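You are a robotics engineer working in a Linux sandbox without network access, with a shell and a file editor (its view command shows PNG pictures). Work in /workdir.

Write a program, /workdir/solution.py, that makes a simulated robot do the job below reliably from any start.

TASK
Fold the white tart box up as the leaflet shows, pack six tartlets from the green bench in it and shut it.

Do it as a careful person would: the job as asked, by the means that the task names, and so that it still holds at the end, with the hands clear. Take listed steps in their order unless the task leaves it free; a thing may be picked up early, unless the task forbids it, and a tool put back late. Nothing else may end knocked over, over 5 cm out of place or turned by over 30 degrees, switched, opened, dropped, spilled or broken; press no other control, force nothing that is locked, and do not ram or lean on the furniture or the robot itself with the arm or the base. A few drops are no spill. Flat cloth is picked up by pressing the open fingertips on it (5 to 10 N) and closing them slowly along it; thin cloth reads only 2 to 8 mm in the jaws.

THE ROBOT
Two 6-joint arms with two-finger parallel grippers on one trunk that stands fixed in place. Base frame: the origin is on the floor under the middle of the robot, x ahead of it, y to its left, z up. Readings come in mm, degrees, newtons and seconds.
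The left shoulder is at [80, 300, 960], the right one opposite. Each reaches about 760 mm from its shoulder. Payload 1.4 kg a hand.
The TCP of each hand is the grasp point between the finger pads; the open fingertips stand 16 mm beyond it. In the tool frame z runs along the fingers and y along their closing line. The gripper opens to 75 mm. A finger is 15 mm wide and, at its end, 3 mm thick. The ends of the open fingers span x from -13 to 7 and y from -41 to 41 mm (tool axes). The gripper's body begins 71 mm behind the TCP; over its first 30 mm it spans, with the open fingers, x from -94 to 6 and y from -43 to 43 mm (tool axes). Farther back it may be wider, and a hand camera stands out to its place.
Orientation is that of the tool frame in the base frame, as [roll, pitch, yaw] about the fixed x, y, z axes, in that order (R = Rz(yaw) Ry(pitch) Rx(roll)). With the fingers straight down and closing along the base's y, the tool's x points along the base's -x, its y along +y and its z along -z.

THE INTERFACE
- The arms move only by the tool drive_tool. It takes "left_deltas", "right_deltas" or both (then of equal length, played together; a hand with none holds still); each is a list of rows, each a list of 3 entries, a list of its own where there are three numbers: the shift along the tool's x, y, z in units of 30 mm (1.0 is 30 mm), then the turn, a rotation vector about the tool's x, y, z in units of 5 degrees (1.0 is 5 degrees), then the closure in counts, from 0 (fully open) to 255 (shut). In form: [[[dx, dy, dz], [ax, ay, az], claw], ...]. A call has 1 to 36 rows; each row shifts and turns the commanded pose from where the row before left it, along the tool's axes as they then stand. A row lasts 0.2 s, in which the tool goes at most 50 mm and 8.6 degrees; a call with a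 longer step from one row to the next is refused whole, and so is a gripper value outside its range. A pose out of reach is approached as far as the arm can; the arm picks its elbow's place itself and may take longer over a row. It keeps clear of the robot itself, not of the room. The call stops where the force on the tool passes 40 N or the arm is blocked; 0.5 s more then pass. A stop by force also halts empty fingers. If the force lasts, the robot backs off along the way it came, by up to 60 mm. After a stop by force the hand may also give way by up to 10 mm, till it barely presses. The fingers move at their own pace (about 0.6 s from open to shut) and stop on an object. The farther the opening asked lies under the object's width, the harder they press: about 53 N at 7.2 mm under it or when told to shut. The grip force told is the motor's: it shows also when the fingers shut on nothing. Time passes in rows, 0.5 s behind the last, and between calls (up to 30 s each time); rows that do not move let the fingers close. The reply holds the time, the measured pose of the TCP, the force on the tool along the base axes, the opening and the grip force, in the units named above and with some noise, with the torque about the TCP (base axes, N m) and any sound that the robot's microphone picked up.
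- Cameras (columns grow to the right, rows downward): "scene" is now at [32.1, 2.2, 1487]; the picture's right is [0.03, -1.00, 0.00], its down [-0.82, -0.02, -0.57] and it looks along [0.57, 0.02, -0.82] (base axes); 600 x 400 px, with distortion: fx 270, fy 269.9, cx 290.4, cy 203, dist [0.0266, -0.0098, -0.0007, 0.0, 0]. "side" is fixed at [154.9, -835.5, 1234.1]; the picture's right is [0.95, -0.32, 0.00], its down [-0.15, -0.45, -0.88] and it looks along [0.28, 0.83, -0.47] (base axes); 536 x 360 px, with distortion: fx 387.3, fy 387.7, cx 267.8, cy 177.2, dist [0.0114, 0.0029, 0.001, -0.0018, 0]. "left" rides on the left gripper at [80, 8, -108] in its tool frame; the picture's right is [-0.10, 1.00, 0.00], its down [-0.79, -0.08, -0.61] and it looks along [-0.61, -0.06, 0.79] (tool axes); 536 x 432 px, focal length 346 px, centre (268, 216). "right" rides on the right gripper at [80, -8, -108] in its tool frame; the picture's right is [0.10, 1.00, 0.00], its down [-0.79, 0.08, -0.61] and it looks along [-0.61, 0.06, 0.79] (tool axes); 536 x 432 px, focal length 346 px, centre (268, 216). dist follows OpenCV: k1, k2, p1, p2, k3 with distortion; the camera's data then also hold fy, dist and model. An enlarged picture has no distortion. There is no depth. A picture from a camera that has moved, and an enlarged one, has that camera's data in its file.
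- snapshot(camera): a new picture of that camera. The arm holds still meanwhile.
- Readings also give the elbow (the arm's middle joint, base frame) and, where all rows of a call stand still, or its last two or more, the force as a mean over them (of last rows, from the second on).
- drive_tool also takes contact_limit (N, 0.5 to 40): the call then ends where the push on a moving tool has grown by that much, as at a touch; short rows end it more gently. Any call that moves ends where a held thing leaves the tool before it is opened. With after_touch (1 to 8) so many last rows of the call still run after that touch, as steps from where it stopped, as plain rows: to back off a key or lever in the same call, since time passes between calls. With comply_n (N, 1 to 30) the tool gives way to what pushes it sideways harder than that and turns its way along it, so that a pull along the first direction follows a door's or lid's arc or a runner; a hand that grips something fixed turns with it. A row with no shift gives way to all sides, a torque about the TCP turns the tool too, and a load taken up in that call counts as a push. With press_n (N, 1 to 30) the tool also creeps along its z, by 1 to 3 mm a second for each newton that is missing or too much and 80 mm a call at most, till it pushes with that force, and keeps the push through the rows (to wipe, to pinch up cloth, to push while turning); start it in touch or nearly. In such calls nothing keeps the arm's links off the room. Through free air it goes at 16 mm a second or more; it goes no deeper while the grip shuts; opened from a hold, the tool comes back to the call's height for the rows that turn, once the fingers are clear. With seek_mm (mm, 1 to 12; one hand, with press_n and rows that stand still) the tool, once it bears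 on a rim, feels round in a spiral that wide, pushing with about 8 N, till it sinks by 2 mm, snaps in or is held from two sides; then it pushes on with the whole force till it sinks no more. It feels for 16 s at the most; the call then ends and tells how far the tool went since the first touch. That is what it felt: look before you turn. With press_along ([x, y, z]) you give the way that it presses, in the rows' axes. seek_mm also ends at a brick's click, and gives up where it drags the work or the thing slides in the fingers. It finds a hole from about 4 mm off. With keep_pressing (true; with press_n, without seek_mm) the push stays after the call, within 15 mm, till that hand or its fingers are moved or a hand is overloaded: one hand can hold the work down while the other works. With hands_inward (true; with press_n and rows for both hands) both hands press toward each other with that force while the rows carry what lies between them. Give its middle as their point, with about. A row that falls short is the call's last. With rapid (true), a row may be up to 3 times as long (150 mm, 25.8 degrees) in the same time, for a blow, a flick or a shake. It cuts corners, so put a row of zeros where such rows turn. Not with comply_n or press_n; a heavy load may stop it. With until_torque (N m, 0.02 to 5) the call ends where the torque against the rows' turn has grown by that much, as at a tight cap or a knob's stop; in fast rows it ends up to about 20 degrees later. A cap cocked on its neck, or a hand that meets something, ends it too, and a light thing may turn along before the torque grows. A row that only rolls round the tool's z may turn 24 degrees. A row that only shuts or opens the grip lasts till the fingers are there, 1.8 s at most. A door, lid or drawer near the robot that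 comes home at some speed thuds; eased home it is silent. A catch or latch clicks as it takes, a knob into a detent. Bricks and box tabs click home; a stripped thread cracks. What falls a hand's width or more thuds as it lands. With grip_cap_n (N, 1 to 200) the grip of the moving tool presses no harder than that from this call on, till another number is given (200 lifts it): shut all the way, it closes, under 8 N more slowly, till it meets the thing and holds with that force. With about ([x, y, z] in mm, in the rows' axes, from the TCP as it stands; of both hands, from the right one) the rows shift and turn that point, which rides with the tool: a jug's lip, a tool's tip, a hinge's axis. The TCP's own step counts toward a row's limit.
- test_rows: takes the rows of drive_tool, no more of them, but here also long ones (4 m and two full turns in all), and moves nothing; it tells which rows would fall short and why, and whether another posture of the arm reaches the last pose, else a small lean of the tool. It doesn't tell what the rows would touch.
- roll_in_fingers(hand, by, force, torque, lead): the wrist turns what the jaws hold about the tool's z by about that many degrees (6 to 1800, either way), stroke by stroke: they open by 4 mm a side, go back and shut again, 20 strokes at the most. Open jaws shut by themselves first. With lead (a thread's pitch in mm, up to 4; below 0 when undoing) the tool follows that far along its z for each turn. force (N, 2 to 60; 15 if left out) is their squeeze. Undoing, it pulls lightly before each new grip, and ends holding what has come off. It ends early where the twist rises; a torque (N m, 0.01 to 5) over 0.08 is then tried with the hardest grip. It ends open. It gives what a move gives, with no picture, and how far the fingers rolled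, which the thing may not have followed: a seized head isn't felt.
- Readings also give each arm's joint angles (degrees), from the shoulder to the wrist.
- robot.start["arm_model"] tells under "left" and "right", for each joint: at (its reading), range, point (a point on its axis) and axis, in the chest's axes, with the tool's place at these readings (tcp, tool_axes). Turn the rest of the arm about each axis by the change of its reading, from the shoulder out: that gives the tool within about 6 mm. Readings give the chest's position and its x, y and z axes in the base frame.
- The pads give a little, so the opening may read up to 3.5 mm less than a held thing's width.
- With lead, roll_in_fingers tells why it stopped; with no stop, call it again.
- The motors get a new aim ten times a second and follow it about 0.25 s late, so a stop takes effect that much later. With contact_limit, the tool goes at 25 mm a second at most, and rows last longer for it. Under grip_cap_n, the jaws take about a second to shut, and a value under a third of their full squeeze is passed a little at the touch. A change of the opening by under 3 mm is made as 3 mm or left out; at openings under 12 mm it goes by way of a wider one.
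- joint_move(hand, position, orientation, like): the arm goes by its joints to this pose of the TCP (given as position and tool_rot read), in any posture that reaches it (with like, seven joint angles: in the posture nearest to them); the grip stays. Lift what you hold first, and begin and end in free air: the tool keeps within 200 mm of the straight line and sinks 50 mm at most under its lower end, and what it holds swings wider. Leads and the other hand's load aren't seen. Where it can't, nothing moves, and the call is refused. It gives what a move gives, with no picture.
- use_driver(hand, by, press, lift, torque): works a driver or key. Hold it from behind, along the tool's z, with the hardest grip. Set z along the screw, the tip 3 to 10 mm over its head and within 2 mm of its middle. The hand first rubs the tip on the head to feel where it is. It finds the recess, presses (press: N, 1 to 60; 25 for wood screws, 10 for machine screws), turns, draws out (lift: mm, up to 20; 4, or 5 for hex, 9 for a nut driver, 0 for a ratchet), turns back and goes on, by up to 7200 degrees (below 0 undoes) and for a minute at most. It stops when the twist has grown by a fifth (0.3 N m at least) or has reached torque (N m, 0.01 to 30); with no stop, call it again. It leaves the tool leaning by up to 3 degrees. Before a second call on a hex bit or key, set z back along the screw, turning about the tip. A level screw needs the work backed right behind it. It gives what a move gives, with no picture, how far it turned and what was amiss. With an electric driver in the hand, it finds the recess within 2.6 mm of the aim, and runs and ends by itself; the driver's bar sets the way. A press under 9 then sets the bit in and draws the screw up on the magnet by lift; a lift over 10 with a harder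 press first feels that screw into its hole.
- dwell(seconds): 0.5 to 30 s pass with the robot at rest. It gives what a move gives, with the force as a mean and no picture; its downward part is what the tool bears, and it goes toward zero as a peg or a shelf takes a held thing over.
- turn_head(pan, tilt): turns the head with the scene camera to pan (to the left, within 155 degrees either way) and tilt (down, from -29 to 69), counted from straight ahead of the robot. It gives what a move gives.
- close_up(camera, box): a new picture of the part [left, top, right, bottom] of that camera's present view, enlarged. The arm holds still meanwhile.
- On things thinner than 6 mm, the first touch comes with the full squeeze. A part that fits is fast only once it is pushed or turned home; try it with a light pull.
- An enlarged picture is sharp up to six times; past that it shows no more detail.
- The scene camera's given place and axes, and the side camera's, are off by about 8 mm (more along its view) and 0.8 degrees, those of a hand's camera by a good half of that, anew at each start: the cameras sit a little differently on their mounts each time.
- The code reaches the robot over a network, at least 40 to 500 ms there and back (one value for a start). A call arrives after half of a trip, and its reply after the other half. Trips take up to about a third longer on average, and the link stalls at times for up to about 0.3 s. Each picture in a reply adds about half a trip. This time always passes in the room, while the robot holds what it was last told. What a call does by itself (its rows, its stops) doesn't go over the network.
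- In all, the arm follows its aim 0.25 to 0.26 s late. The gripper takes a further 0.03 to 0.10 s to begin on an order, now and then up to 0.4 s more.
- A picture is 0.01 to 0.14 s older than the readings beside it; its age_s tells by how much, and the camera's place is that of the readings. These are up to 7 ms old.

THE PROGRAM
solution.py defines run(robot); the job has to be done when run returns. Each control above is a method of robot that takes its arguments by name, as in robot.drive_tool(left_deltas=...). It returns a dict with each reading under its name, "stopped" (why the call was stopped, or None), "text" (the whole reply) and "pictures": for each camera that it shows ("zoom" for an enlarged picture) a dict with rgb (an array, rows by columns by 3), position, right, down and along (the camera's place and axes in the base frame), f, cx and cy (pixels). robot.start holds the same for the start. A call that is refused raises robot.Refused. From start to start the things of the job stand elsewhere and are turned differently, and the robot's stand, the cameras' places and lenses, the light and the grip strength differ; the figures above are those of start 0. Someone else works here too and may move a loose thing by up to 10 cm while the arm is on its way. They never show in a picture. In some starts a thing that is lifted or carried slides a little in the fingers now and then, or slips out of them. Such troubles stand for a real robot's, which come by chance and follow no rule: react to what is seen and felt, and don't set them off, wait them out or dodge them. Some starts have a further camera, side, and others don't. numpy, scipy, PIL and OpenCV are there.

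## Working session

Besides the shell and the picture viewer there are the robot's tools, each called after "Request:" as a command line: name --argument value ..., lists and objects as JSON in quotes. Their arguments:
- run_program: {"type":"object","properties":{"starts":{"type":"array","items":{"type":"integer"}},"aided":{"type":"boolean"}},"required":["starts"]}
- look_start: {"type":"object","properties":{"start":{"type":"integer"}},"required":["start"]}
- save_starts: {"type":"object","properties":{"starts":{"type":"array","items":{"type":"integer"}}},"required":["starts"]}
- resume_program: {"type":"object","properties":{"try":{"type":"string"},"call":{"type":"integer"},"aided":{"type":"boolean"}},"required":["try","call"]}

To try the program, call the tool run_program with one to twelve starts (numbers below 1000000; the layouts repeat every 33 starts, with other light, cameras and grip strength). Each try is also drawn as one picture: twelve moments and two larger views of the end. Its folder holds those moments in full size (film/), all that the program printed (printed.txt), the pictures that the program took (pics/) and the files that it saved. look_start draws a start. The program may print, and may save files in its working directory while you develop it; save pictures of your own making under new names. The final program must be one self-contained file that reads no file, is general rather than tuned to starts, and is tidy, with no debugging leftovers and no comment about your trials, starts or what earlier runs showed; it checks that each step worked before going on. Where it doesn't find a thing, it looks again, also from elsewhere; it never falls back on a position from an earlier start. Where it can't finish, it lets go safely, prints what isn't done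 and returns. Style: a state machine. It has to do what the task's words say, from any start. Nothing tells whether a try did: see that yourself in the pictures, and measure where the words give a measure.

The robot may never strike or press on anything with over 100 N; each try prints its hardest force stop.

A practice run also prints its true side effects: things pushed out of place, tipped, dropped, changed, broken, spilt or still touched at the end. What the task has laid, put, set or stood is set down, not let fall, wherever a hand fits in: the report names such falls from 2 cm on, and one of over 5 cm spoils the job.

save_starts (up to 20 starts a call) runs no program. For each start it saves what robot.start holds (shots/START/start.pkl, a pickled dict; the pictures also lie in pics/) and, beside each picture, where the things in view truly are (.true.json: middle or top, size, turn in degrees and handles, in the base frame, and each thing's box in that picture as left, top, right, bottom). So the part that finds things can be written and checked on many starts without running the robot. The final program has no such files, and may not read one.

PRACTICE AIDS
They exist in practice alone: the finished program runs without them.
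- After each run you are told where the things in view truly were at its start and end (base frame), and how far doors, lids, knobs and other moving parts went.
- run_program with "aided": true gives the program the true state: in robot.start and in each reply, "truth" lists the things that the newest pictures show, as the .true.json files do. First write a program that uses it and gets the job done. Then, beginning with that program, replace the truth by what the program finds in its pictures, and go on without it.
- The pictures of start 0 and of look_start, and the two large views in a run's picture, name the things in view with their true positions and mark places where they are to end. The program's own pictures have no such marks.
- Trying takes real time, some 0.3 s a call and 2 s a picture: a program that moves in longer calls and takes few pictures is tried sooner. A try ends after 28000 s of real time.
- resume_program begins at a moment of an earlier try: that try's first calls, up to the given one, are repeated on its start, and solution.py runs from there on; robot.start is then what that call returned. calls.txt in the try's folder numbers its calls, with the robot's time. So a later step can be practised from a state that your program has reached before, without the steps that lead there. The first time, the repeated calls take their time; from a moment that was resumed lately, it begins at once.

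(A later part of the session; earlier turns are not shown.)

```bash
cd /workdir/dev; cat lib.py boxm.py
```

```text
import numpy as np, json, pickle, cv2
from scipy.spatial.transform import Rotation as Rot

UP = np.array([0., 0., 1.])
SIGN = {'left': 1, 'right': -1}
LIMITS = np.array([[-148, 173], [-88, 118], [2, 175], [-88, 88], [2, 178], [-118, 118]], float)
WRIST = np.array([-44., 0., -166.3])


def unit(v):
    v = np.asarray(v, float)
    return v / np.linalg.norm(v)


def turn(axis, deg):
    return Rot.from_rotvec(unit(axis) * np.radians(deg)).as_matrix()


def rotvec(R):
    return np.degrees(Rot.from_matrix(R).as_rotvec())


def from_rotvec(v):
    return Rot.from_rotvec(np.radians(v)).as_matrix()


def pose(p, R):
    T = np.eye(4)
    T[:3, :3] = R
    T[:3, 3] = p
    return T


def frame(z, x):
    z = unit(z)
    x = unit(np.asarray(x, float) - z * (z @ np.asarray(x, float)))
    return np.column_stack([x, np.cross(z, x), z])


def apply(T, p):
    return np.asarray(p, float) @ T[:3, :3].T + T[:3, 3]


def forward(hand, q, links=False):
    s = SIGN[hand]
    az = np.radians(-s * q[0])
    rad = np.array([np.cos(az), np.sin(az), 0])
    side = np.cross(UP, rad)
    way = lambda a: np.sin(np.radians(a)) * rad + np.cos(np.radians(a)) * UP
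    a3 = q[1] + q[2] + q[3]
    base = np.array([60., 300. * s, 960.])
    sh = base + 20 * rad
    el = sh + 264 * way(q[1])
    wr = el + 252.2 * way(q[1] + q[2] - 13.75)
    w = wr + 74 * way(a3)
    n = -way(a3 + 90)
    R = turn(s * n, q[4] - 90) @ frame(way(a3), -n) @ turn(UP, -s * q[5])
    T = pose(w - R @ WRIST, R)
    if links:
        return T, np.array([base, sh, el, wr, w, w]), np.array([-s * UP, side, side, side, s * n, -s * R[:, 2]])
    return T


def jacobian(hand, q):
    T, P, A = forward(hand, q, True)
    return np.vstack([np.cross(A, T[:3, 3] - P).T, A.T])


def inverse(hand, T):
    s = SIGN[hand]
    R = T[:3, :3]
    w = apply(T, WRIST) - [60., 300. * s, 960.]
    az = np.arctan2(w[1], w[0])
    rad = np.array([np.cos(az), np.sin(az), 0])
    side = np.cross(UP, rad)
    z = R[:, 2]
    a3 = np.degrees(np.arctan2(z @ rad, z[2])) % 360
    way = lambda a: np.sin(np.radians(a)) * rad + np.cos(np.radians(a)) * UP
    n = -way(a3 + 90)
    q5 = 90 + s * np.degrees(np.arcsin(np.clip(z @ np.cross(n, way(a3)), -1, 1)))
    R0 = turn(s * n, q5 - 90) @ frame(way(a3), -n)
    D = R0.T @ R
    q6 = -s * np.degrees(np.arctan2(D[1, 0], D[0, 0]))
    v = w - 20 * rad - 74 * way(a3)
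    d = np.hypot(v @ rad, v[2])
    c = (d * d - 264 ** 2 - 252.2 ** 2) / (2 * 264 * 252.2)
    if c > 1:
        bend = -(d - 516.2)
        a1 = np.degrees(np.arctan2(v @ rad, v[2]))
        return np.array([-s * np.degrees(az), a1, bend, a3 - a1 - 13.75, q5, q6])
    bend = np.arccos(max(c, -1))
    a1 = np.degrees(np.arctan2(v @ rad, v[2]) - np.arctan2(252.2 * np.sin(bend), 264 + 252.2 * np.cos(bend)))
    q3 = np.degrees(bend) + 13.75
    return np.array([-s * np.degrees(az), a1, q3, a3 - a1 - q3, q5, q6])


def margin(hand, T):
    q = inverse(hand, T)
    lo = LIMITS[:, 0].copy(); lo[2] = 25
    return min((q - lo).min(), (LIMITS[:, 1] - q).min())


def project(p, X):
    d = np.asarray(X, float) - p['position']
    z = d @ p['along']
    x, y = (d @ p['right']) / z, (d @ p['down']) / z
    if 'dist' in p:
        k1, k2, p1, p2, k3 = p['dist']
        r2 = x * x + y * y
        g = 1 + k1 * r2 + k2 * r2 ** 2 + k3 * r2 ** 3
        x, y = x * g + 2 * p1 * x * y + p2 * (r2 + 2 * x * x), y * g + p1 * (r2 + 2 * y * y) + 2 * p2 * x * y
    return np.stack([p['cx'] + p['f'] * x, p['cy'] + p.get('fy', p['f']) * y], -1)


def read_pose(r, hand):
    return pose(r[hand + '_position'], Rot.from_euler('xyz', r[hand + '_tool_rot'], degrees=True).as_matrix())


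def read_joints(r, hand):
    return np.delete(np.array(r[hand + '_joint angles'], float), 2)


def blend(A, B, t):
    return pose(A[:3, 3] + t * (B[:3, 3] - A[:3, 3]), A[:3, :3] @ from_rotvec(t * rotvec(A[:3, :3].T @ B[:3, :3])))


def row(A, B, claw):
    R = A[:3, :3]
    return [(R.T @ (B[:3, 3] - A[:3, 3]) / 30).tolist(), (rotvec(R.T @ B[:3, :3]) / 5).tolist(), float(claw)]

BENCH = 750.
CARD = 2.75


def mirrored(half):
    return half + [(-x, y) for x, y in half[::-1]]


def one_side(tag, s):
    flip = lambda points: [(s * x, y) for x, y in points]
    return {
        tag + ' side': ('floor', (s * 103.5, 0), (s, 0), flip([(103.5, -76.2), (152.1, -76.2), (152.1, 76), (103.5, 76)])),
        tag + ' front ear': (tag + ' side', (s * 103.5, -76.2), (0, -1),
                             flip([(106.5, -76.2), (106.5, -134.7), (140.3, -134.7), (150.2, -114.6), (150.2, -76.2)])),
        tag + ' back ear': (tag + ' side', (s * 103.5, 76), (0, 1),
                            flip([(106.5, 76), (150.2, 76), (150.2, 111.8), (140.2, 131.9), (106.5, 131.9)])),
        tag + ' wing': ('lid', (s * 100, 200), (s, 0),
                        flip([(100, 134), (104.2, 135), (111.6, 137.5), (122.7, 149), (131.7, 162.8), (139.7, 178.7),
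                              (139.7, 252.3), (100, 268)])),
    }


# name: (parent, a point of the crease, the way from the crease into the panel, outline), all on the flat blank
PANELS = {
    'floor': (None, (0, 0), (1, 0), mirrored([(103.5, -79), (103.5, 79)])),
    'front wall': ('floor', (0, -79), (0, -1), mirrored([(105, -128.6), (105, -79)])),
    'wall top': ('front wall', (0, -128.6), (0, -1), mirrored([(101, -134.6), (101, -128.6)])),
    'inner wall': ('wall top', (0, -134.6), (0, -1),
                   mirrored([(39.5, -180.7), (41.5, -183.7), (72, -183.7), (73.5, -180.7), (97.9, -180.7), (101, -134.6)])),
    'back wall': ('floor', (0, 79), (0, 1), mirrored([(103.5, 79), (103.5, 128.6)])),
    'lid': ('back wall', (0, 128.6), (0, 1), mirrored([(100, 128.6), (100, 275.9)])),
    'flap': ('lid', (0, 275.9), (0, 1), mirrored([(93.8, 275.9), (82.6, 315)])),
    **one_side('near', 1), **one_side('far', -1),
}


def shift(x=0., y=0., z=0.):
    return pose([x, y, z], np.eye(3))


def spin(axis, deg):
    return pose([0, 0, 0], turn(axis, deg))


def flat_crease(name):
    """The crease's frame on the flat blank: x points into the panel, y along the crease, z off the inner face."""
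    _, point, way, _ = PANELS[name]
    return pose([*point, CARD / 2], frame(UP, [*way, 0]))


class Box:
    def __init__(self, place, angles=None):
        self.place = place
        self.angles = dict.fromkeys(PANELS, 0.) | (angles or {})

    def crease(self, name):
        return self.panel(PANELS[name][0]) @ flat_crease(name)

    def panel(self, name):
        if name == 'floor':
            return self.place
        return self.crease(name) @ spin([0, -1, 0], self.angles[name]) @ np.linalg.inv(flat_crease(name))


def pinch_pose(angle, depth, along=0., lean=0., flip=1):
    """In a crease's frame: the fingers lie along a panel that stands at this angle, their tips at depth from the crease."""
    way = turn(UP, lean)
    return spin([0, -1, 0], angle) @ pose([depth, along, 0], way @ frame([-1, 0, 0], [0, flip, 0])) @ shift(z=-16)
```

```bash
cd /workdir/dev; cat exp_base.py e5.py x.py mk.sh mkr.py last.sh mont.py
```

```text
LOG = open('log.txt', 'w')
np.set_printoptions(precision=1, suppress=True, linewidth=200)
def log(*a):
    print(*a, file=LOG); LOG.flush()

BAND=np.array([.5,1.7,1.15,1.4,.85,.95]); MID=np.array([0,-.1,-.3,0,0.2,0]); STIFF=np.radians([80,80,80,10,10,10])
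def dT(x): return pose(x[:3],from_rotvec(x[3:6]))
CAL={'right':([-0.08,0.3,0.4,0.3,-0.1,-2.3],[4,.8,-2.2,-.08,-.75,0]),'left':([.9,.55,-.34,-3.55,.04,.19],[-9.2,4,-2.1,.18,-.9,0])}
def mount(h):
    c=np.array([60,300*SIGN[h],960]);return pose(c,np.eye(3))@dT(np.array(CAL[h][1]))@pose(-c,np.eye(3))
def fk(h,q): return mount(h)@forward(h,q+CAL[h][0])
def ik(h,T): return inverse(h,np.linalg.inv(mount(h))@T)-CAL[h][0]
def slack(h,T):
    q=ik(h,T);lo=LIMITS[:,0].copy();lo[2]=25
    return min((q-lo).min(),(LIMITS[:,1]-q).min())
class Counter:
    def __init__(s,robot,n): s._r=robot; s.n=n; s.start=robot.start; s.Refused=robot.Refused
    def __getattr__(s,k):
        f=getattr(s._r,k)
        def g(**kw):
            s.n+=1; return f(**kw)
        return g
RESUME=None
class Bot:
    def mark(s,name):
        s.marks[name]=(s.robot.n,pickle.dumps({k:v for k,v in s.__dict__.items() if k not in('robot','marks')}))
        pickle.dump(s.marks,open('marks.pkl','wb')); log('MARK',name,s.robot.n)
    def __init__(s, robot):
        s.marks={}
        if RESUME:
            s.__dict__.update(pickle.loads(RESUME[1])); s.robot=Counter(robot,RESUME[0]); s.r=robot.start if 'time' in robot.start else s.r; return
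        s.robot = Counter(robot,0); s.r = robot.start
        s.cams={k:dict(v,rgb=np.zeros(v['rgb'].shape[:2]+(0,))) for k,v in robot.start['pictures'].items()}; s.r={k:v for k,v in s.r.items() if k!='pictures'}
        s.cmd = {h: read_pose(s.r, h) for h in SIGN}
        s.des = {h: inverse(h,s.cmd[h]) for h in SIGN}
        s.dir = {h: np.zeros(6) for h in SIGN}
        s.w = {h: s.r[h+'_grip_width'] for h in SIGN}
        s.F = {h: np.zeros(3) for h in SIGN}
        s.data = []
    def q(s,h): return inverse(h,read_pose(s.r, h))
    def pose(s, h): return fk(h,s.q(h))
    def aim(s,h): return fk(h,s.des[h])
    def jump(s, h, T):
        T=forward(h,ik(h,T))
        s.r = s.robot.joint_move(hand=h, position=T[:3,3].tolist(), orientation=Rot.from_matrix(T[:3,:3]).as_euler('xyz',degrees=True).tolist())
        s.cmd[h] = T.copy(); s.des[h]=s.q(h); s.dir[h]=np.clip((inverse(h,T)-s.des[h])/BAND,-1,1)
    def send(s,h,P,**kw):
        D=[(s.cmd[h],0)]
        for T,w in P:
            A=D[-1][0]
            n=int(np.ceil(max(np.linalg.norm(T[:3,3]-A[:3,3])/49, np.linalg.norm(rotvec(A[:3,:3].T@T[:3,:3]))/8.4,1e-6)))
            D+=[(blend(A,T,(i+1)/n),w) for i in range(n)]
        for k in range(0,len(D)-1,36):
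            Q=D[k:k+37]
            s.r=s.robot.drive_tool(**{h+'_deltas':[row(a[0],b[0],np.clip(255*(1-b[1]/75),0,255)) for a,b in zip(Q,Q[1:])]},**kw)
            s.cmd[h]=Q[-1][0]
            if s.r['stopped']:
                log('STOPPED',s.r['stopped'])
                if 'commanded pose is now' in s.r['stopped']:
                    s.cmd[h]=read_pose(s.r,h); s.des[h]=s.q(h); s.dir[h]*=0; s.F[h]=np.zeros(3)
                if getattr(s,'strict',True): s.show(h,'stop'); raise SystemExit
                break
        for l in s.r['text'].split('\n'):
            if 'sound' in l or 'hear' in l or 'click' in l or 'short' in l or 'reach' in l: log('SOUND',l[:200])
    def go(s, h, path, w=None, F=None, step=25, deg=5, hold=1, joint=False, **kw):
        "path items: T or (T,w) or (T,w,F)"
        if isinstance(path, (np.ndarray,tuple)): path=[path]
        if w is not None: s.w[h]=w
        P=[(s.aim(h),s.w[h],s.F[h])]
        for it in path:
            A,wa,Fa=P[-1]
            if isinstance(it,np.ndarray): it=(it,)
            B=it[0]; wb=it[1] if len(it)>1 and it[1] is not None else wa; Fb=np.array(it[2] if len(it)>2 else (Fa if F is None else F),float)
            n=int(np.ceil(max(np.linalg.norm(B[:3,3]-A[:3,3])/step, np.linalg.norm(rotvec(A[:3,:3].T@B[:3,:3]))/deg,np.linalg.norm(Fb-Fa)/3,1e-6)))
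            if joint:
                qa,qb=ik(h,A),ik(h,B); n=int(n*1.3)+1
                P+=[(fk(h,qa+(qb-qa)*(i+1)/n),wb,Fb) for i in range(n)]
            else: P+=[(blend(A,B,(i+1)/n),wa+(wb-wa)*(i+1)/n,Fa+(Fb-Fa)*(i+1)/n) for i in range(n)]
        C=[]
        for T,wi,Fi in P[1:]:
            q=ik(h,T)
            if slack(h,T)<2: log('MARGIN',q)
            s.dir[h]=np.clip(s.dir[h]+(q-s.des[h])/.15,-1,1); s.des[h]=q
            J=jacobian(h,q); tau=(J[:3]+np.cross(J[3:].T,16*T[:3,2]).T).T@Fi/1000
            C.append((forward(h,q+MID+BAND*s.dir[h]+tau/STIFF),wi))
        s.w[h]=P[-1][1]; s.F[h]=P[-1][2]
        s.send(h,C+[C[-1]]*hold,**kw)
        return s.r
    def settle(s,h,n=2,tol=.12):
        for i in range(n):
            q=s.q(h); e=s.des[h]-q; qc=inverse(h,s.cmd[h])
            if np.abs(e/[1,1,1,2,2,3]).max()<tol: return
            for j in range(6):
                if abs(e[j])>tol*.7:
                    if np.sign(e[j])==np.sign(s.dir[h][j]) and abs(s.dir[h][j])>.9: qc[j]+=e[j]
                    else:
                        s.dir[h][j]=np.sign(e[j]); qc[j]=s.des[h][j]+MID[j]+.85*BAND[j]*s.dir[h][j]
            T=forward(h,qc)
            s.send(h,[(blend(s.cmd[h],T,.5),s.w[h]),(T,s.w[h]),(T,s.w[h])])
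    def rel(s,h,d,**kw):
        T=s.aim(h);T[:3,3]+=d
        return s.go(h,T,**kw)
    def show(s,h,tag=''):
        M=s.pose(h);C=s.aim(h);B=true_box(s.r)
        if B is None: B=s.B
        Bi=np.linalg.inv(B);w=s.r[h+'_grip_width']
        log(tag,h[0],'tips',apply(Bi@M,[0,w/2,16]),apply(Bi@M,[0,-w/2,16]),'err',Bi[:3,:3]@(M[:3,3]-C[:3,3]),'F',Bi[:3,:3]@np.array(s.r.get(h+'_mean force',s.r[h+'_ft_force'])),'w',w,'gap',round(np.linalg.norm(s.cmd[h][:3,3]-read_pose(s.r,h)[:3,3])),s.state())
    def state(s):
        t=[t for t in s.r.get('truth',[]) if t['name']=='white tart box']
        return (f"box{t[0]['centre']} y{t[0]['yaw']:.0f} t{t[0]['tilt']}" if t else '')+' '+' '.join(f"{''.join(x[0] for x in k.split())}={v:.0f}" for k,v in s.angles().items() if abs(v)>1)
    def zoom(s,X,mm=150,cam='scene'):
        p=s.cams[cam] if hasattr(s,'cams') else s.robot.start['pictures'][cam]
        u,v=project(p,X); k=p['f']*mm/np.linalg.norm(X-p['position'])
        H,W=p['rgb'].shape[:2]
        r=s.robot.close_up(camera=cam,box=[float(max(u-k,0)),float(max(v-k*2/3,0)),float(min(u+k,W)),float(min(v+k*2/3,H))])
        return r
    def angles(s,r=None):
        return {t['name'][15:].replace('right','near').replace('left','far').replace('lid wing','wing').replace('lid flap','flap').replace('tuck ',''):t['now'] for t in (r or s.r).get('truth',[]) if 'now' in t and 'tart box' in t['name']}
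    def box(s):
        if not hasattr(s,'known'): s.known={}
        s.known.update(s.angles()); B=true_box(s.r)
        if B is not None: s.B=B
        return Box(s.B,s.known)
    def look(s,X,mm=150,cam='scene'):
        r=s.zoom(apply(s.B,X),mm,cam); s.r=dict(s.r,truth=r['truth']); log('look',s.state()); return s.box()
    def save(s): pickle.dump(s.data,open('data.pkl','wb'))
def true_box(r):
    for t in r.get('truth',[]):
        if t['name']=='white tart box':
            return pose([t['centre'][0],t['centre'][1],750],turn(UP,t['yaw']))
PARK={h:pose([250,480*SIGN[h],970],frame([0,0,-1],[-1,-.5*SIGN[h],0])) for h in SIGN}

def jaws(H,inner,outer,sx):
    i=np.array([inner[0],0,inner[1]]);o=np.array([outer[0],0,outer[1]])
    d=unit(o-i);x=np.array([0,1.,0]);z=np.cross(x,d)
    return H@pose((i+o)/2-16*z,frame(z,sx*x))
def cs(a): return np.array([np.cos(np.radians(a)),np.sin(np.radians(a))])
EDGE=300.
def hull(w):
    f=[(6,26,-55),(6,26,-71),(-97,26,-71),(-97,8,-58),(-56,12,-40),(-56,0,-40)]
    P=[(x,g*(w/2+y),z) for g in(1,-1) for x,y,z in f]
    P+=[(x,y,z) for x in(-94,6) for y in(-43,43) for z in(-71,-101)]
    P+=[(-44+31*c,31*s,z) for c,s in map(cs,range(0,360,45)) for z in(-135,-200)]
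    P+=[(80+x,y,-108+z) for x in(-18,18) for y in(-24,24) for z in(-18,18)]
    return np.array(P,float)
def room(h,T,w):
    P=apply(T,hull(w))
    deck=np.max([P[:-8,0]-162,P[:-8,2]-895,np.abs(P[:-8,1])-430],0).min()
    return min(slack(h,T),deck/2+3,(P[:,2].min()-BENCH-CARD)/2+2)
def width(name):
    return apply(np.linalg.inv(flat_crease(name)),np.c_[PANELS[name][3],np.zeros(len(PANELS[name][3]))])[:,0].max()
def tips(p,x,z=(0,0,-1)): return pose(p,frame(z,x))@shift(z=-16)
def travel(b,h,T,w,height=130):
    A=b.aim(h)
    up=lambda T:shift(z=max(0,BENCH+height-apply(T,[0,0,16])[2]))@T
    if A[2,3]<BENCH+height-10 and np.linalg.norm(A[:2,3]-T[:2,3])>30: b.go(h,up(A),hold=0)
    b.go(h,T,w=w,joint=True,step=40,deg=8,grip_cap_n=200,hold=0)
def prise_pose(k,inner,w,along,lean,flip):
    "inner finger tip at x=inner on the card, hand tipped inward by k"
    return shift(inner,along,CARD/2)@spin([0,-1,0],k)@shift(w/2)@pinch_pose(90,0,0,lean,flip)
def prise(b,h,name,spots,kmax=55,cap=13,N=18,d=8,L=None,side=2,log_all=False):
    X=b.box();H=X.crease(name);rho=X.angles[name];L=L or width(name)
    e=L*cs(rho)[0]+CARD/2*cs(rho)[1];w=e+d;w0=min(w+14,75);k0=-np.degrees(CARD/w0)-.7
    def reach(c):
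        ks=[k for k in range(0,kmax+1,5)];r=np.minimum.accumulate([room(h,H@prise_pose(k,-d,w0 if k==0 else w,*c),w0 if k==0 else w) for k in ks])
        ok=r>3
        return (ks[ok.sum()-1]+min(r[0],10)-.2*abs(c[1])-.02*abs(c[0]) if ok[0] else -99),ks[max(ok.sum()-1,0)]
    c=max([(a,l,f) for a in spots for l in(0,-15,15) for f in(1,-1)],key=reach);k1=reach(c)[1]
    log('prise',name,rho,c,k1)
    T=H@prise_pose(k0,-d-(w0-w)/2,w0,*c);zz=L*cs(rho)[1]
    travel(b,h,shift(z=zz+50)@T,w0);b.go(h,shift(z=zz+12)@T);b.settle(h)
    T=shift(z=-3)@T;b.go(h,[T,(T,None,[0,0,-N])],step=5)
    b.go(h,T,w=0,hold=6,grip_cap_n=cap);b.show(h,'squeeze')
    w=b.r[h+'_grip_width']+1
    if w<25: raise SystemExit
    F=H[:3,:3]@[-side,0,-N]
    def at(k):
        t=min(max(k,0)/20,1);return shift(z=-3)@H@prise_pose(k,(e-w)*(1-t)-1*t,w*(1-t)+(e+1)*t,*c)
    if log_all:
        for k in range(0,k1,10):
            b.go(h,[(at(j),None,F) for j in range(k+2,min(k+10,k1)+1,2)],hold=0);b.show(h,f'k{k+10}')
    else: b.go(h,[(at(j),None,F) for j in range(0,k1+1,3)]);b.show(h,f'k{k1}')
    if b.r[h+'_grip_width']>20:
        b.go(h,[at(j) for j in range(k1,int(k1*.55),-4)],hold=0)
    b.go(h,b.aim(h),w=75,hold=2,grip_cap_n=200,F=[0,0,-N/2])
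    b.go(h,b.aim(h),F=[0,0,0],hold=0);b.go(h,b.aim(h)@shift(z=-60));b.show(h,'up')
def pinch_plan(b,h,name,spots,top=150,L=None,leans=(0,-15,15,-30,30)):
    X=b.box();H=X.crease(name);rho=X.angles[name];L=L or width(name);best=None
    for dl in (0,10,20,28):
        a0=rho+dl;w=min(2*L*cs(dl)[1]+18,75)
        s=max((1+(w/2+3)*cs(a0)[0])/max(cs(a0)[1],.1),L*cs(dl)[0]-22)
        if L*cs(dl)[0]-s<16: continue
        for c in [(a,l,f) for a in spots for l in leans for f in(1,-1)]:
            r0=min(room(h,H@pinch_pose(a0,s+abs(c[1])*.12,*c)@shift(z=z),w) for z in(0,-35))
            if r0<3: continue
            A=np.r_[np.arange(a0,top,6),top];r=np.minimum.accumulate([room(h,H@pinch_pose(a,s,*c),3) for a in A])
            if r[0]<=3: continue
            a1=A[(r>3).sum()-1];sc=a1+min(r0,10)-.4*dl-.15*abs(c[1])-.03*abs(c[0])
            if best is None or sc>best[0]: best=(sc,float(a0),float(w),float(s+abs(c[1])*.12),c,float(a1),float(L*(1-cs(dl)[0])))
    return best and best[1:]
def grab(b,h,name,plan):
    a0,w,s,c,a1,ds=plan;log('pinch',name,plan);H=b.box().crease(name);T=H@pinch_pose(a0,s,*c)
    travel(b,h,shift(z=40)@T@shift(z=-35),w);b.go(h,T@shift(z=-35));b.settle(h)
    b.go(h,T,step=6);b.go(h,(H@pinch_pose(a0,s+ds,*c),0),hold=2,step=ds/7+.01);b.show(h,'shut');return a0,s+ds,c,a1
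def rest(a): return .6*(a-14)
def drop(b,h,w=30,back=45):
    b.go(h,b.aim(h),w=w,hold=3,F=[0,0,0]);b.go(h,b.aim(h)@shift(z=-back));b.show(h,'off')

def fold(b,h,name,spots,top=145,**kw):
    for i in range(4):
        plan=pinch_plan(b,h,name,spots,top,**kw)
        if plan: break
        prise(b,h,name,spots)
    a0,s,c,a1=grab(b,h,name,plan);H=b.box().crease(name)
    b.go(h,[H@pinch_pose(a,s,*c) for a in np.linspace(a0,a1,20)],F=[0,0,-4]);b.show(h,'top')
    b.go(h,[H@pinch_pose(a,s,*c) for a in np.linspace(a1,rest(a1),14)],F=[0,0,0]);drop(b,h)
def hold_down(b,h,at,z,x,N=14,w=75):
    T=tips(at,x,z);log('hold room',room(h,T,w))
    travel(b,h,shift(z=50)@T,w);b.go(h,shift(z=12)@T);b.settle(h);T=shift(z=-3)@T
    b.go(h,[T,(T,None,[0,0,-N])],step=5);b.show(h,'hold')
def unhold(b,h):
    b.go(h,b.aim(h),F=[0,0,0],hold=0);b.rel(h,[0,0,70])
def ear_pose(X,name,a,s,flip,deep=17):
    H=X.crease(name);up=np.sign(H[2,1])
    return H@pinch_pose(a,s,up*(46.7-deep),90*up,flip)
def ear(b,h,name,top=160,s=32):
    X=b.box();a0=X.angles[name];A=np.linspace(a0,top,24)
    rooms={f:min(room(h,ear_pose(X,name,a,s,f),20) for a in A) for f in(1,-1)};f=max(rooms,key=rooms.get);log(name,a0,rooms)
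    T=ear_pose(X,name,a0,s,f)
    travel(b,h,T@shift(z=-60),26);b.go(h,T@shift(z=-28));b.settle(h);b.go(h,T,step=6);b.go(h,T,w=0,hold=3);b.show(h,'shut')
    X.angles[name.split()[0]+' side']=88
    for part in np.array_split(A,3):
        b.go(h,[ear_pose(X,name,a,s,f) for a in part],deg=7);b.show(h,f'{part[-1]:.0f}')
    b.go(h,[ear_pose(X,name,a,s,f) for a in np.linspace(top,rest(top),10)],deg=8);drop(b,h,26,50)
def run(robot):
    b=Bot(robot); h='right'; name='far side'; b.strict=False
    b.look([-130,0,0],80)
    for N,cap,d in ((18,13,8),(18,22,2)):
        X=b.box();H=X.crease(name);c=(0,0,1);rho=X.angles[name];e=48.6*cs(rho)[0];w=e+d;w0=w+14
        T=H@prise_pose(-np.degrees(CARD/w0)-.5,-d-7,w0,*c);log('---',N,cap,d,rho)
        travel(b,h,shift(z=40)@T,w0);b.go(h,shift(z=20)@T);b.settle(h)
        T=shift(z=-3)@T
        b.go(h,[T,(T,None,[0,0,-N])],step=5)
        b.go(h,T,w=0,hold=6,grip_cap_n=cap);b.show(h,'squeeze')
        w=b.r[h+'_grip_width']
        for k in range(0,57,4):
            b.go(h,shift(z=-3)@H@prise_pose(k,e-w,w,*c),hold=0)
            M=np.linalg.inv(b.box().crease(name))@b.pose(h);wi=b.r[h+'_grip_width'];t=sorted([apply(M,[0,g*wi/2,16])[[0,2]].tolist() for g in(1,-1)])
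            log(k,'th',b.box().angles[name],'w',wi,'g',b.r[h+'_gripper_force'],'tips',np.array(t).ravel(),'F',H[:3,:3].T@b.r[h+'_ft_force'],'box',b.B[0,3])
            if k in(12,24): b.zoom(apply(b.B,[-130,0,10]),60,'side')
            if wi<30: break
        b.go(h,b.aim(h),F=[0,0,0],hold=0);b.go(h,b.aim(h),w=75,hold=2,grip_cap_n=200);b.go(h,b.aim(h)@shift(z=-50))
#!/bin/sh
cd /workdir; cat dev/lib.py dev/boxm.py dev/exp_base.py "$@" > solution.py; python3 -m py_compile solution.py
import sys,pickle,glob
run,name=sys.argv[1:3]
d=glob.glob(f'/workdir/runs/{run}*')[0]
m=pickle.load(open(d+'/marks.pkl','rb'))[name]
src=''.join(open('/workdir/dev/'+f).read() for f in ['lib.py','boxm.py','exp_base.py'])+f'\nRESUME={m!r}\n'+''.join(open(f).read() for f in sys.argv[3:])
open('/workdir/solution.py','w').write(src);compile(src,'s','exec');print(d.split('/')[-1],m[0])
#!/bin/sh
cd /workdir; cat $(ls -d runs/* | tail -1)/log.txt | sed 's/  */ /g; s/\[ /[/g; s/ \]/]/g'
import sys,glob
from PIL import Image, ImageDraw
def mont(files,out='/workdir/m.png',cols=3,w=None):
    ims=[Image.open(f).convert('RGB') for f in files]
    if w: ims=[m.resize((w,int(m.height*w/m.width)),Image.LANCZOS) for m in ims]
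    W=max(m.width for m in ims);H=max(m.height for m in ims)
    cols=min(cols,len(ims))
    M=Image.new('RGB',(W*cols,H*((len(ims)+cols-1)//cols)))
    for i,(m,f) in enumerate(zip(ims,files)):
        ImageDraw.Draw(m).text((3,3),f.split('/')[-1],fill=(255,255,0)); M.paste(m,((i%cols)*W,(i//cols)*H))
    M.save(out)
if __name__=='__main__':
    cols=int(sys.argv[1]); w=int(sys.argv[2]) or None
    mont(sys.argv[3:],cols=cols,w=w)
```

```bash
cd /workdir; ls start0/pics runs/016_start0 runs/016_start0/pics | head -80; cat shots/0/pics/000_scene.true.json | head -c 3500; ls /workdir
```

```text
runs/016_start0:
calls.txt
film
film.png
log.txt
marks.pkl
pics
printed.txt
solution.py

runs/016_start0/pics:
000_left.json
000_left.png
000_right.json
000_right.png
000_scene.json
000_scene.png
000_side.json
000_side.png
039_zoom.json
039_zoom.png
046_zoom.json
046_zoom.png

start0/pics:
000_left.json
000_left.png
000_right.json
000_right.png
000_scene.json
000_scene.png
000_side.json
000_side.png
{"time_s": 0.0, "things": [{"name": "white tart box", "centre": [441.0, -94.0, 751.0], "size": [208.0, 158.0, 3.0], "yaw": 165.0, "tilt": 0, "foot_top_z": [750.0, 753.0], "box": [292, 212, 357, 268]}, {"name": "tartlet", "centre": [388.0, 171.0, 760.0], "size": [49.0, 49.0, 19.0], "yaw": -89.0, "tilt": 0, "foot_top_z": [750.0, 769.0], "box": [231, 235, 247, 250]}, {"name": "white tart box inside", "top": [441.0, -96.0, 753.0], "size": [181.0, 121.0], "yaw": 165.0}, {"name": "tartlet", "centre": [389.0, 295.0, 760.0], "size": [49.0, 49.0, 19.0], "yaw": -41.0, "tilt": 0, "foot_top_z": [750.0, 769.0], "box": [190, 233, 206, 249]}, {"name": "tartlet", "centre": [580.0, 150.0, 760.0], "size": [49.0, 49.0, 19.0], "yaw": 87.0, "tilt": 0, "foot_top_z": [750.0, 769.0], "box": [246, 186, 261,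 199]}, {"name": "tartlet", "centre": [463.0, 152.0, 760.0], "size": [49.0, 49.0, 19.0], "yaw": -25.0, "tilt": 0, "foot_top_z": [750.0, 769.0], "box": [241, 214, 256, 229]}, {"name": "tartlet", "centre": [619.0, 256.0, 760.0], "size": [49.0, 49.0, 19.0], "yaw": 123.0, "tilt": 0, "foot_top_z": [750.0, 769.0], "box": [218, 177, 232, 189]}, {"name": "tartlet", "centre": [482.0, 294.0, 760.0], "size": [49.0, 49.0, 19.0], "yaw": 22.0, "tilt": 0, "foot_top_z": [750.0, 769.0], "box": [197, 208, 213, 223]}, {"name": "white tart box right side", "centre": [317.0, -60.0, 751.0], "moves": "turns", "axis": [0.26, 0.96, 0.0], "pivot": [341.0, -67.0, 751.0], "now": 0.0, "shut_open": [90.0, 0.0], "box": [288, 254, 339, 286]}, {"name": "white tart box right back ear", "centre": [290.0, -160.0, 751.0], "handles": [[288.0, -181.0, 751.0]], "moves": "turns", "axis": [-0.96, 0.26, 0.0], "pivot": [296.0, -133.0, 751.0], "now": 0.0, "shut_open": [90.0, 0.0], "box": [342, 273, 363, 290]}, {"name": "white tart box right front ear", "centre": [345.0, 41.0, 751.0], "handles": [[355.0, 62.0, 751.0]], "moves": "turns", "axis": [0.96, -0.26, 0.0], "pivot": [336.0, 13.0, 751.0], "now": -0.0, "shut_open": [90.0, 0.0], "box": [270, 250, 293, 269]}, {"name": "white tart box back wall", "centre": [414.0, -194.0, 751.0], "moves": "turns", "axis": [-0.96, 0.26, 0.0], "pivot": [420.0, -170.0, 751.0], "now": -0.0, "shut_open": [90.0, 0.0], "box": [346, 212, 372, 275]}, {"name": "white tart box right lid wing", "centre": [273.0, -261.0, 751.0], "handles": [[256.0, -268.0, 751.0]], "moves": "turns", "axis": [0.26, 0.96, 0.0], "pivot": [292.0, -263.0, 751.0], "now": 0.0, "shut_open": [90.0, 0.0], "box": [364, 274, 414, 302]}, {"name": "white tart box front wall", "centre": [468.0, 6.0, 751.0], "moves": "turns",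 "axis": [0.96, -0.26, 0.0], "pivot": [462.0, -18.0, 751.0], "now": -0.0, "shut_open": [90.0, 0.0], "box": [277, 196, 311, 254]}, {"name": "white tart box wall top", "centre": [476.0, 33.0, 751.0], "moves": "turns", "axis": [0.96, -0.26, 0.0], "pivot": [475.0, 30.0, 751.0], "now": -0.0, "shut_open": [90.0, 0.0], "box": [275, 196, 296, 249]}, {"name": "white tart box inner wall", "centre": [483.0, 59.0, 751.0], "handles": [[487.0, 75.0, 751.0]], "moves": "turns", "axis": [0.96, -0.26, 0.0], "pivot": [476.0, 36.0, 751.0], "now": -0.0, "shut_open": [90.0, 0.0], "box": [261, 194, 294, 249]}]}NOTES.md
__pycache__
dev
m.png
m2.png
pics
runs
shots
solution.py
start0
```

View /workdir/start0/pics/000_scene.png

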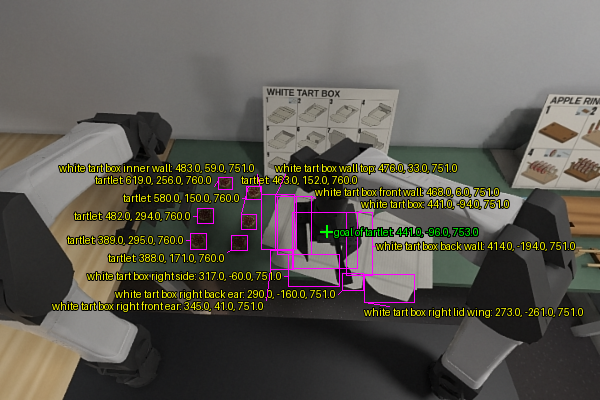

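```bash
cd /workdir; ls runs/002_start0/pics runs/003_start0/pics pics | head -60; cat runs/002_start0/calls.txt | head -30
```

```text
pics:

runs/002_start0/pics:
000_left.json
000_left.png
000_right.json
000_right.png
000_scene.json
000_scene.png
000_side.json
000_side.png
004_scene.json
004_scene.png
006_zoom.json
006_zoom.png
007_zoom.json
007_zoom.png
008_zoom.json
008_zoom.png
009_zoom.json
009_zoom.png
010_zoom.json
010_zoom.png
011_zoom.json
011_zoom.png
012_zoom.json
012_zoom.png
013_zoom.json
013_zoom.png
014_zoom.json
014_zoom.png
015_zoom.json
015_zoom.png
016_zoom.json
016_zoom.png
017_zoom.json
017_zoom.png

runs/003_start0/pics:
000_left.json
000_left.png
000_right.json
000_right.png
000_scene.json
000_scene.png
000_side.json
000_side.png
005_zoom.json
005_zoom.png
008_zoom.json
008_zoom.png
012_zoom.json
012_zoom.png
015_zoom.json
015_zoom.png
1 1.9 s joint_move
2 3.2 s joint_move
3 4.5 s turn_head
4 4.7 s snapshot
5 6.1 s turn_head
6 6.3 s close_up
7 6.5 s close_up
8 6.8 s close_up
9 7.0 s close_up
10 7.3 s close_up
11 7.5 s close_up
12 7.7 s close_up
13 8.0 s close_up
14 8.3 s close_up
15 8.6 s close_up
16 8.8 s close_up
17 9.1 s close_up
```

```bash
cd /workdir; python3 dev/mont.py 4 400 runs/002_start0/pics/00[6-9]_zoom.png runs/002_start0/pics/01[0-7]_zoom.png
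```

```text
(no output)
```

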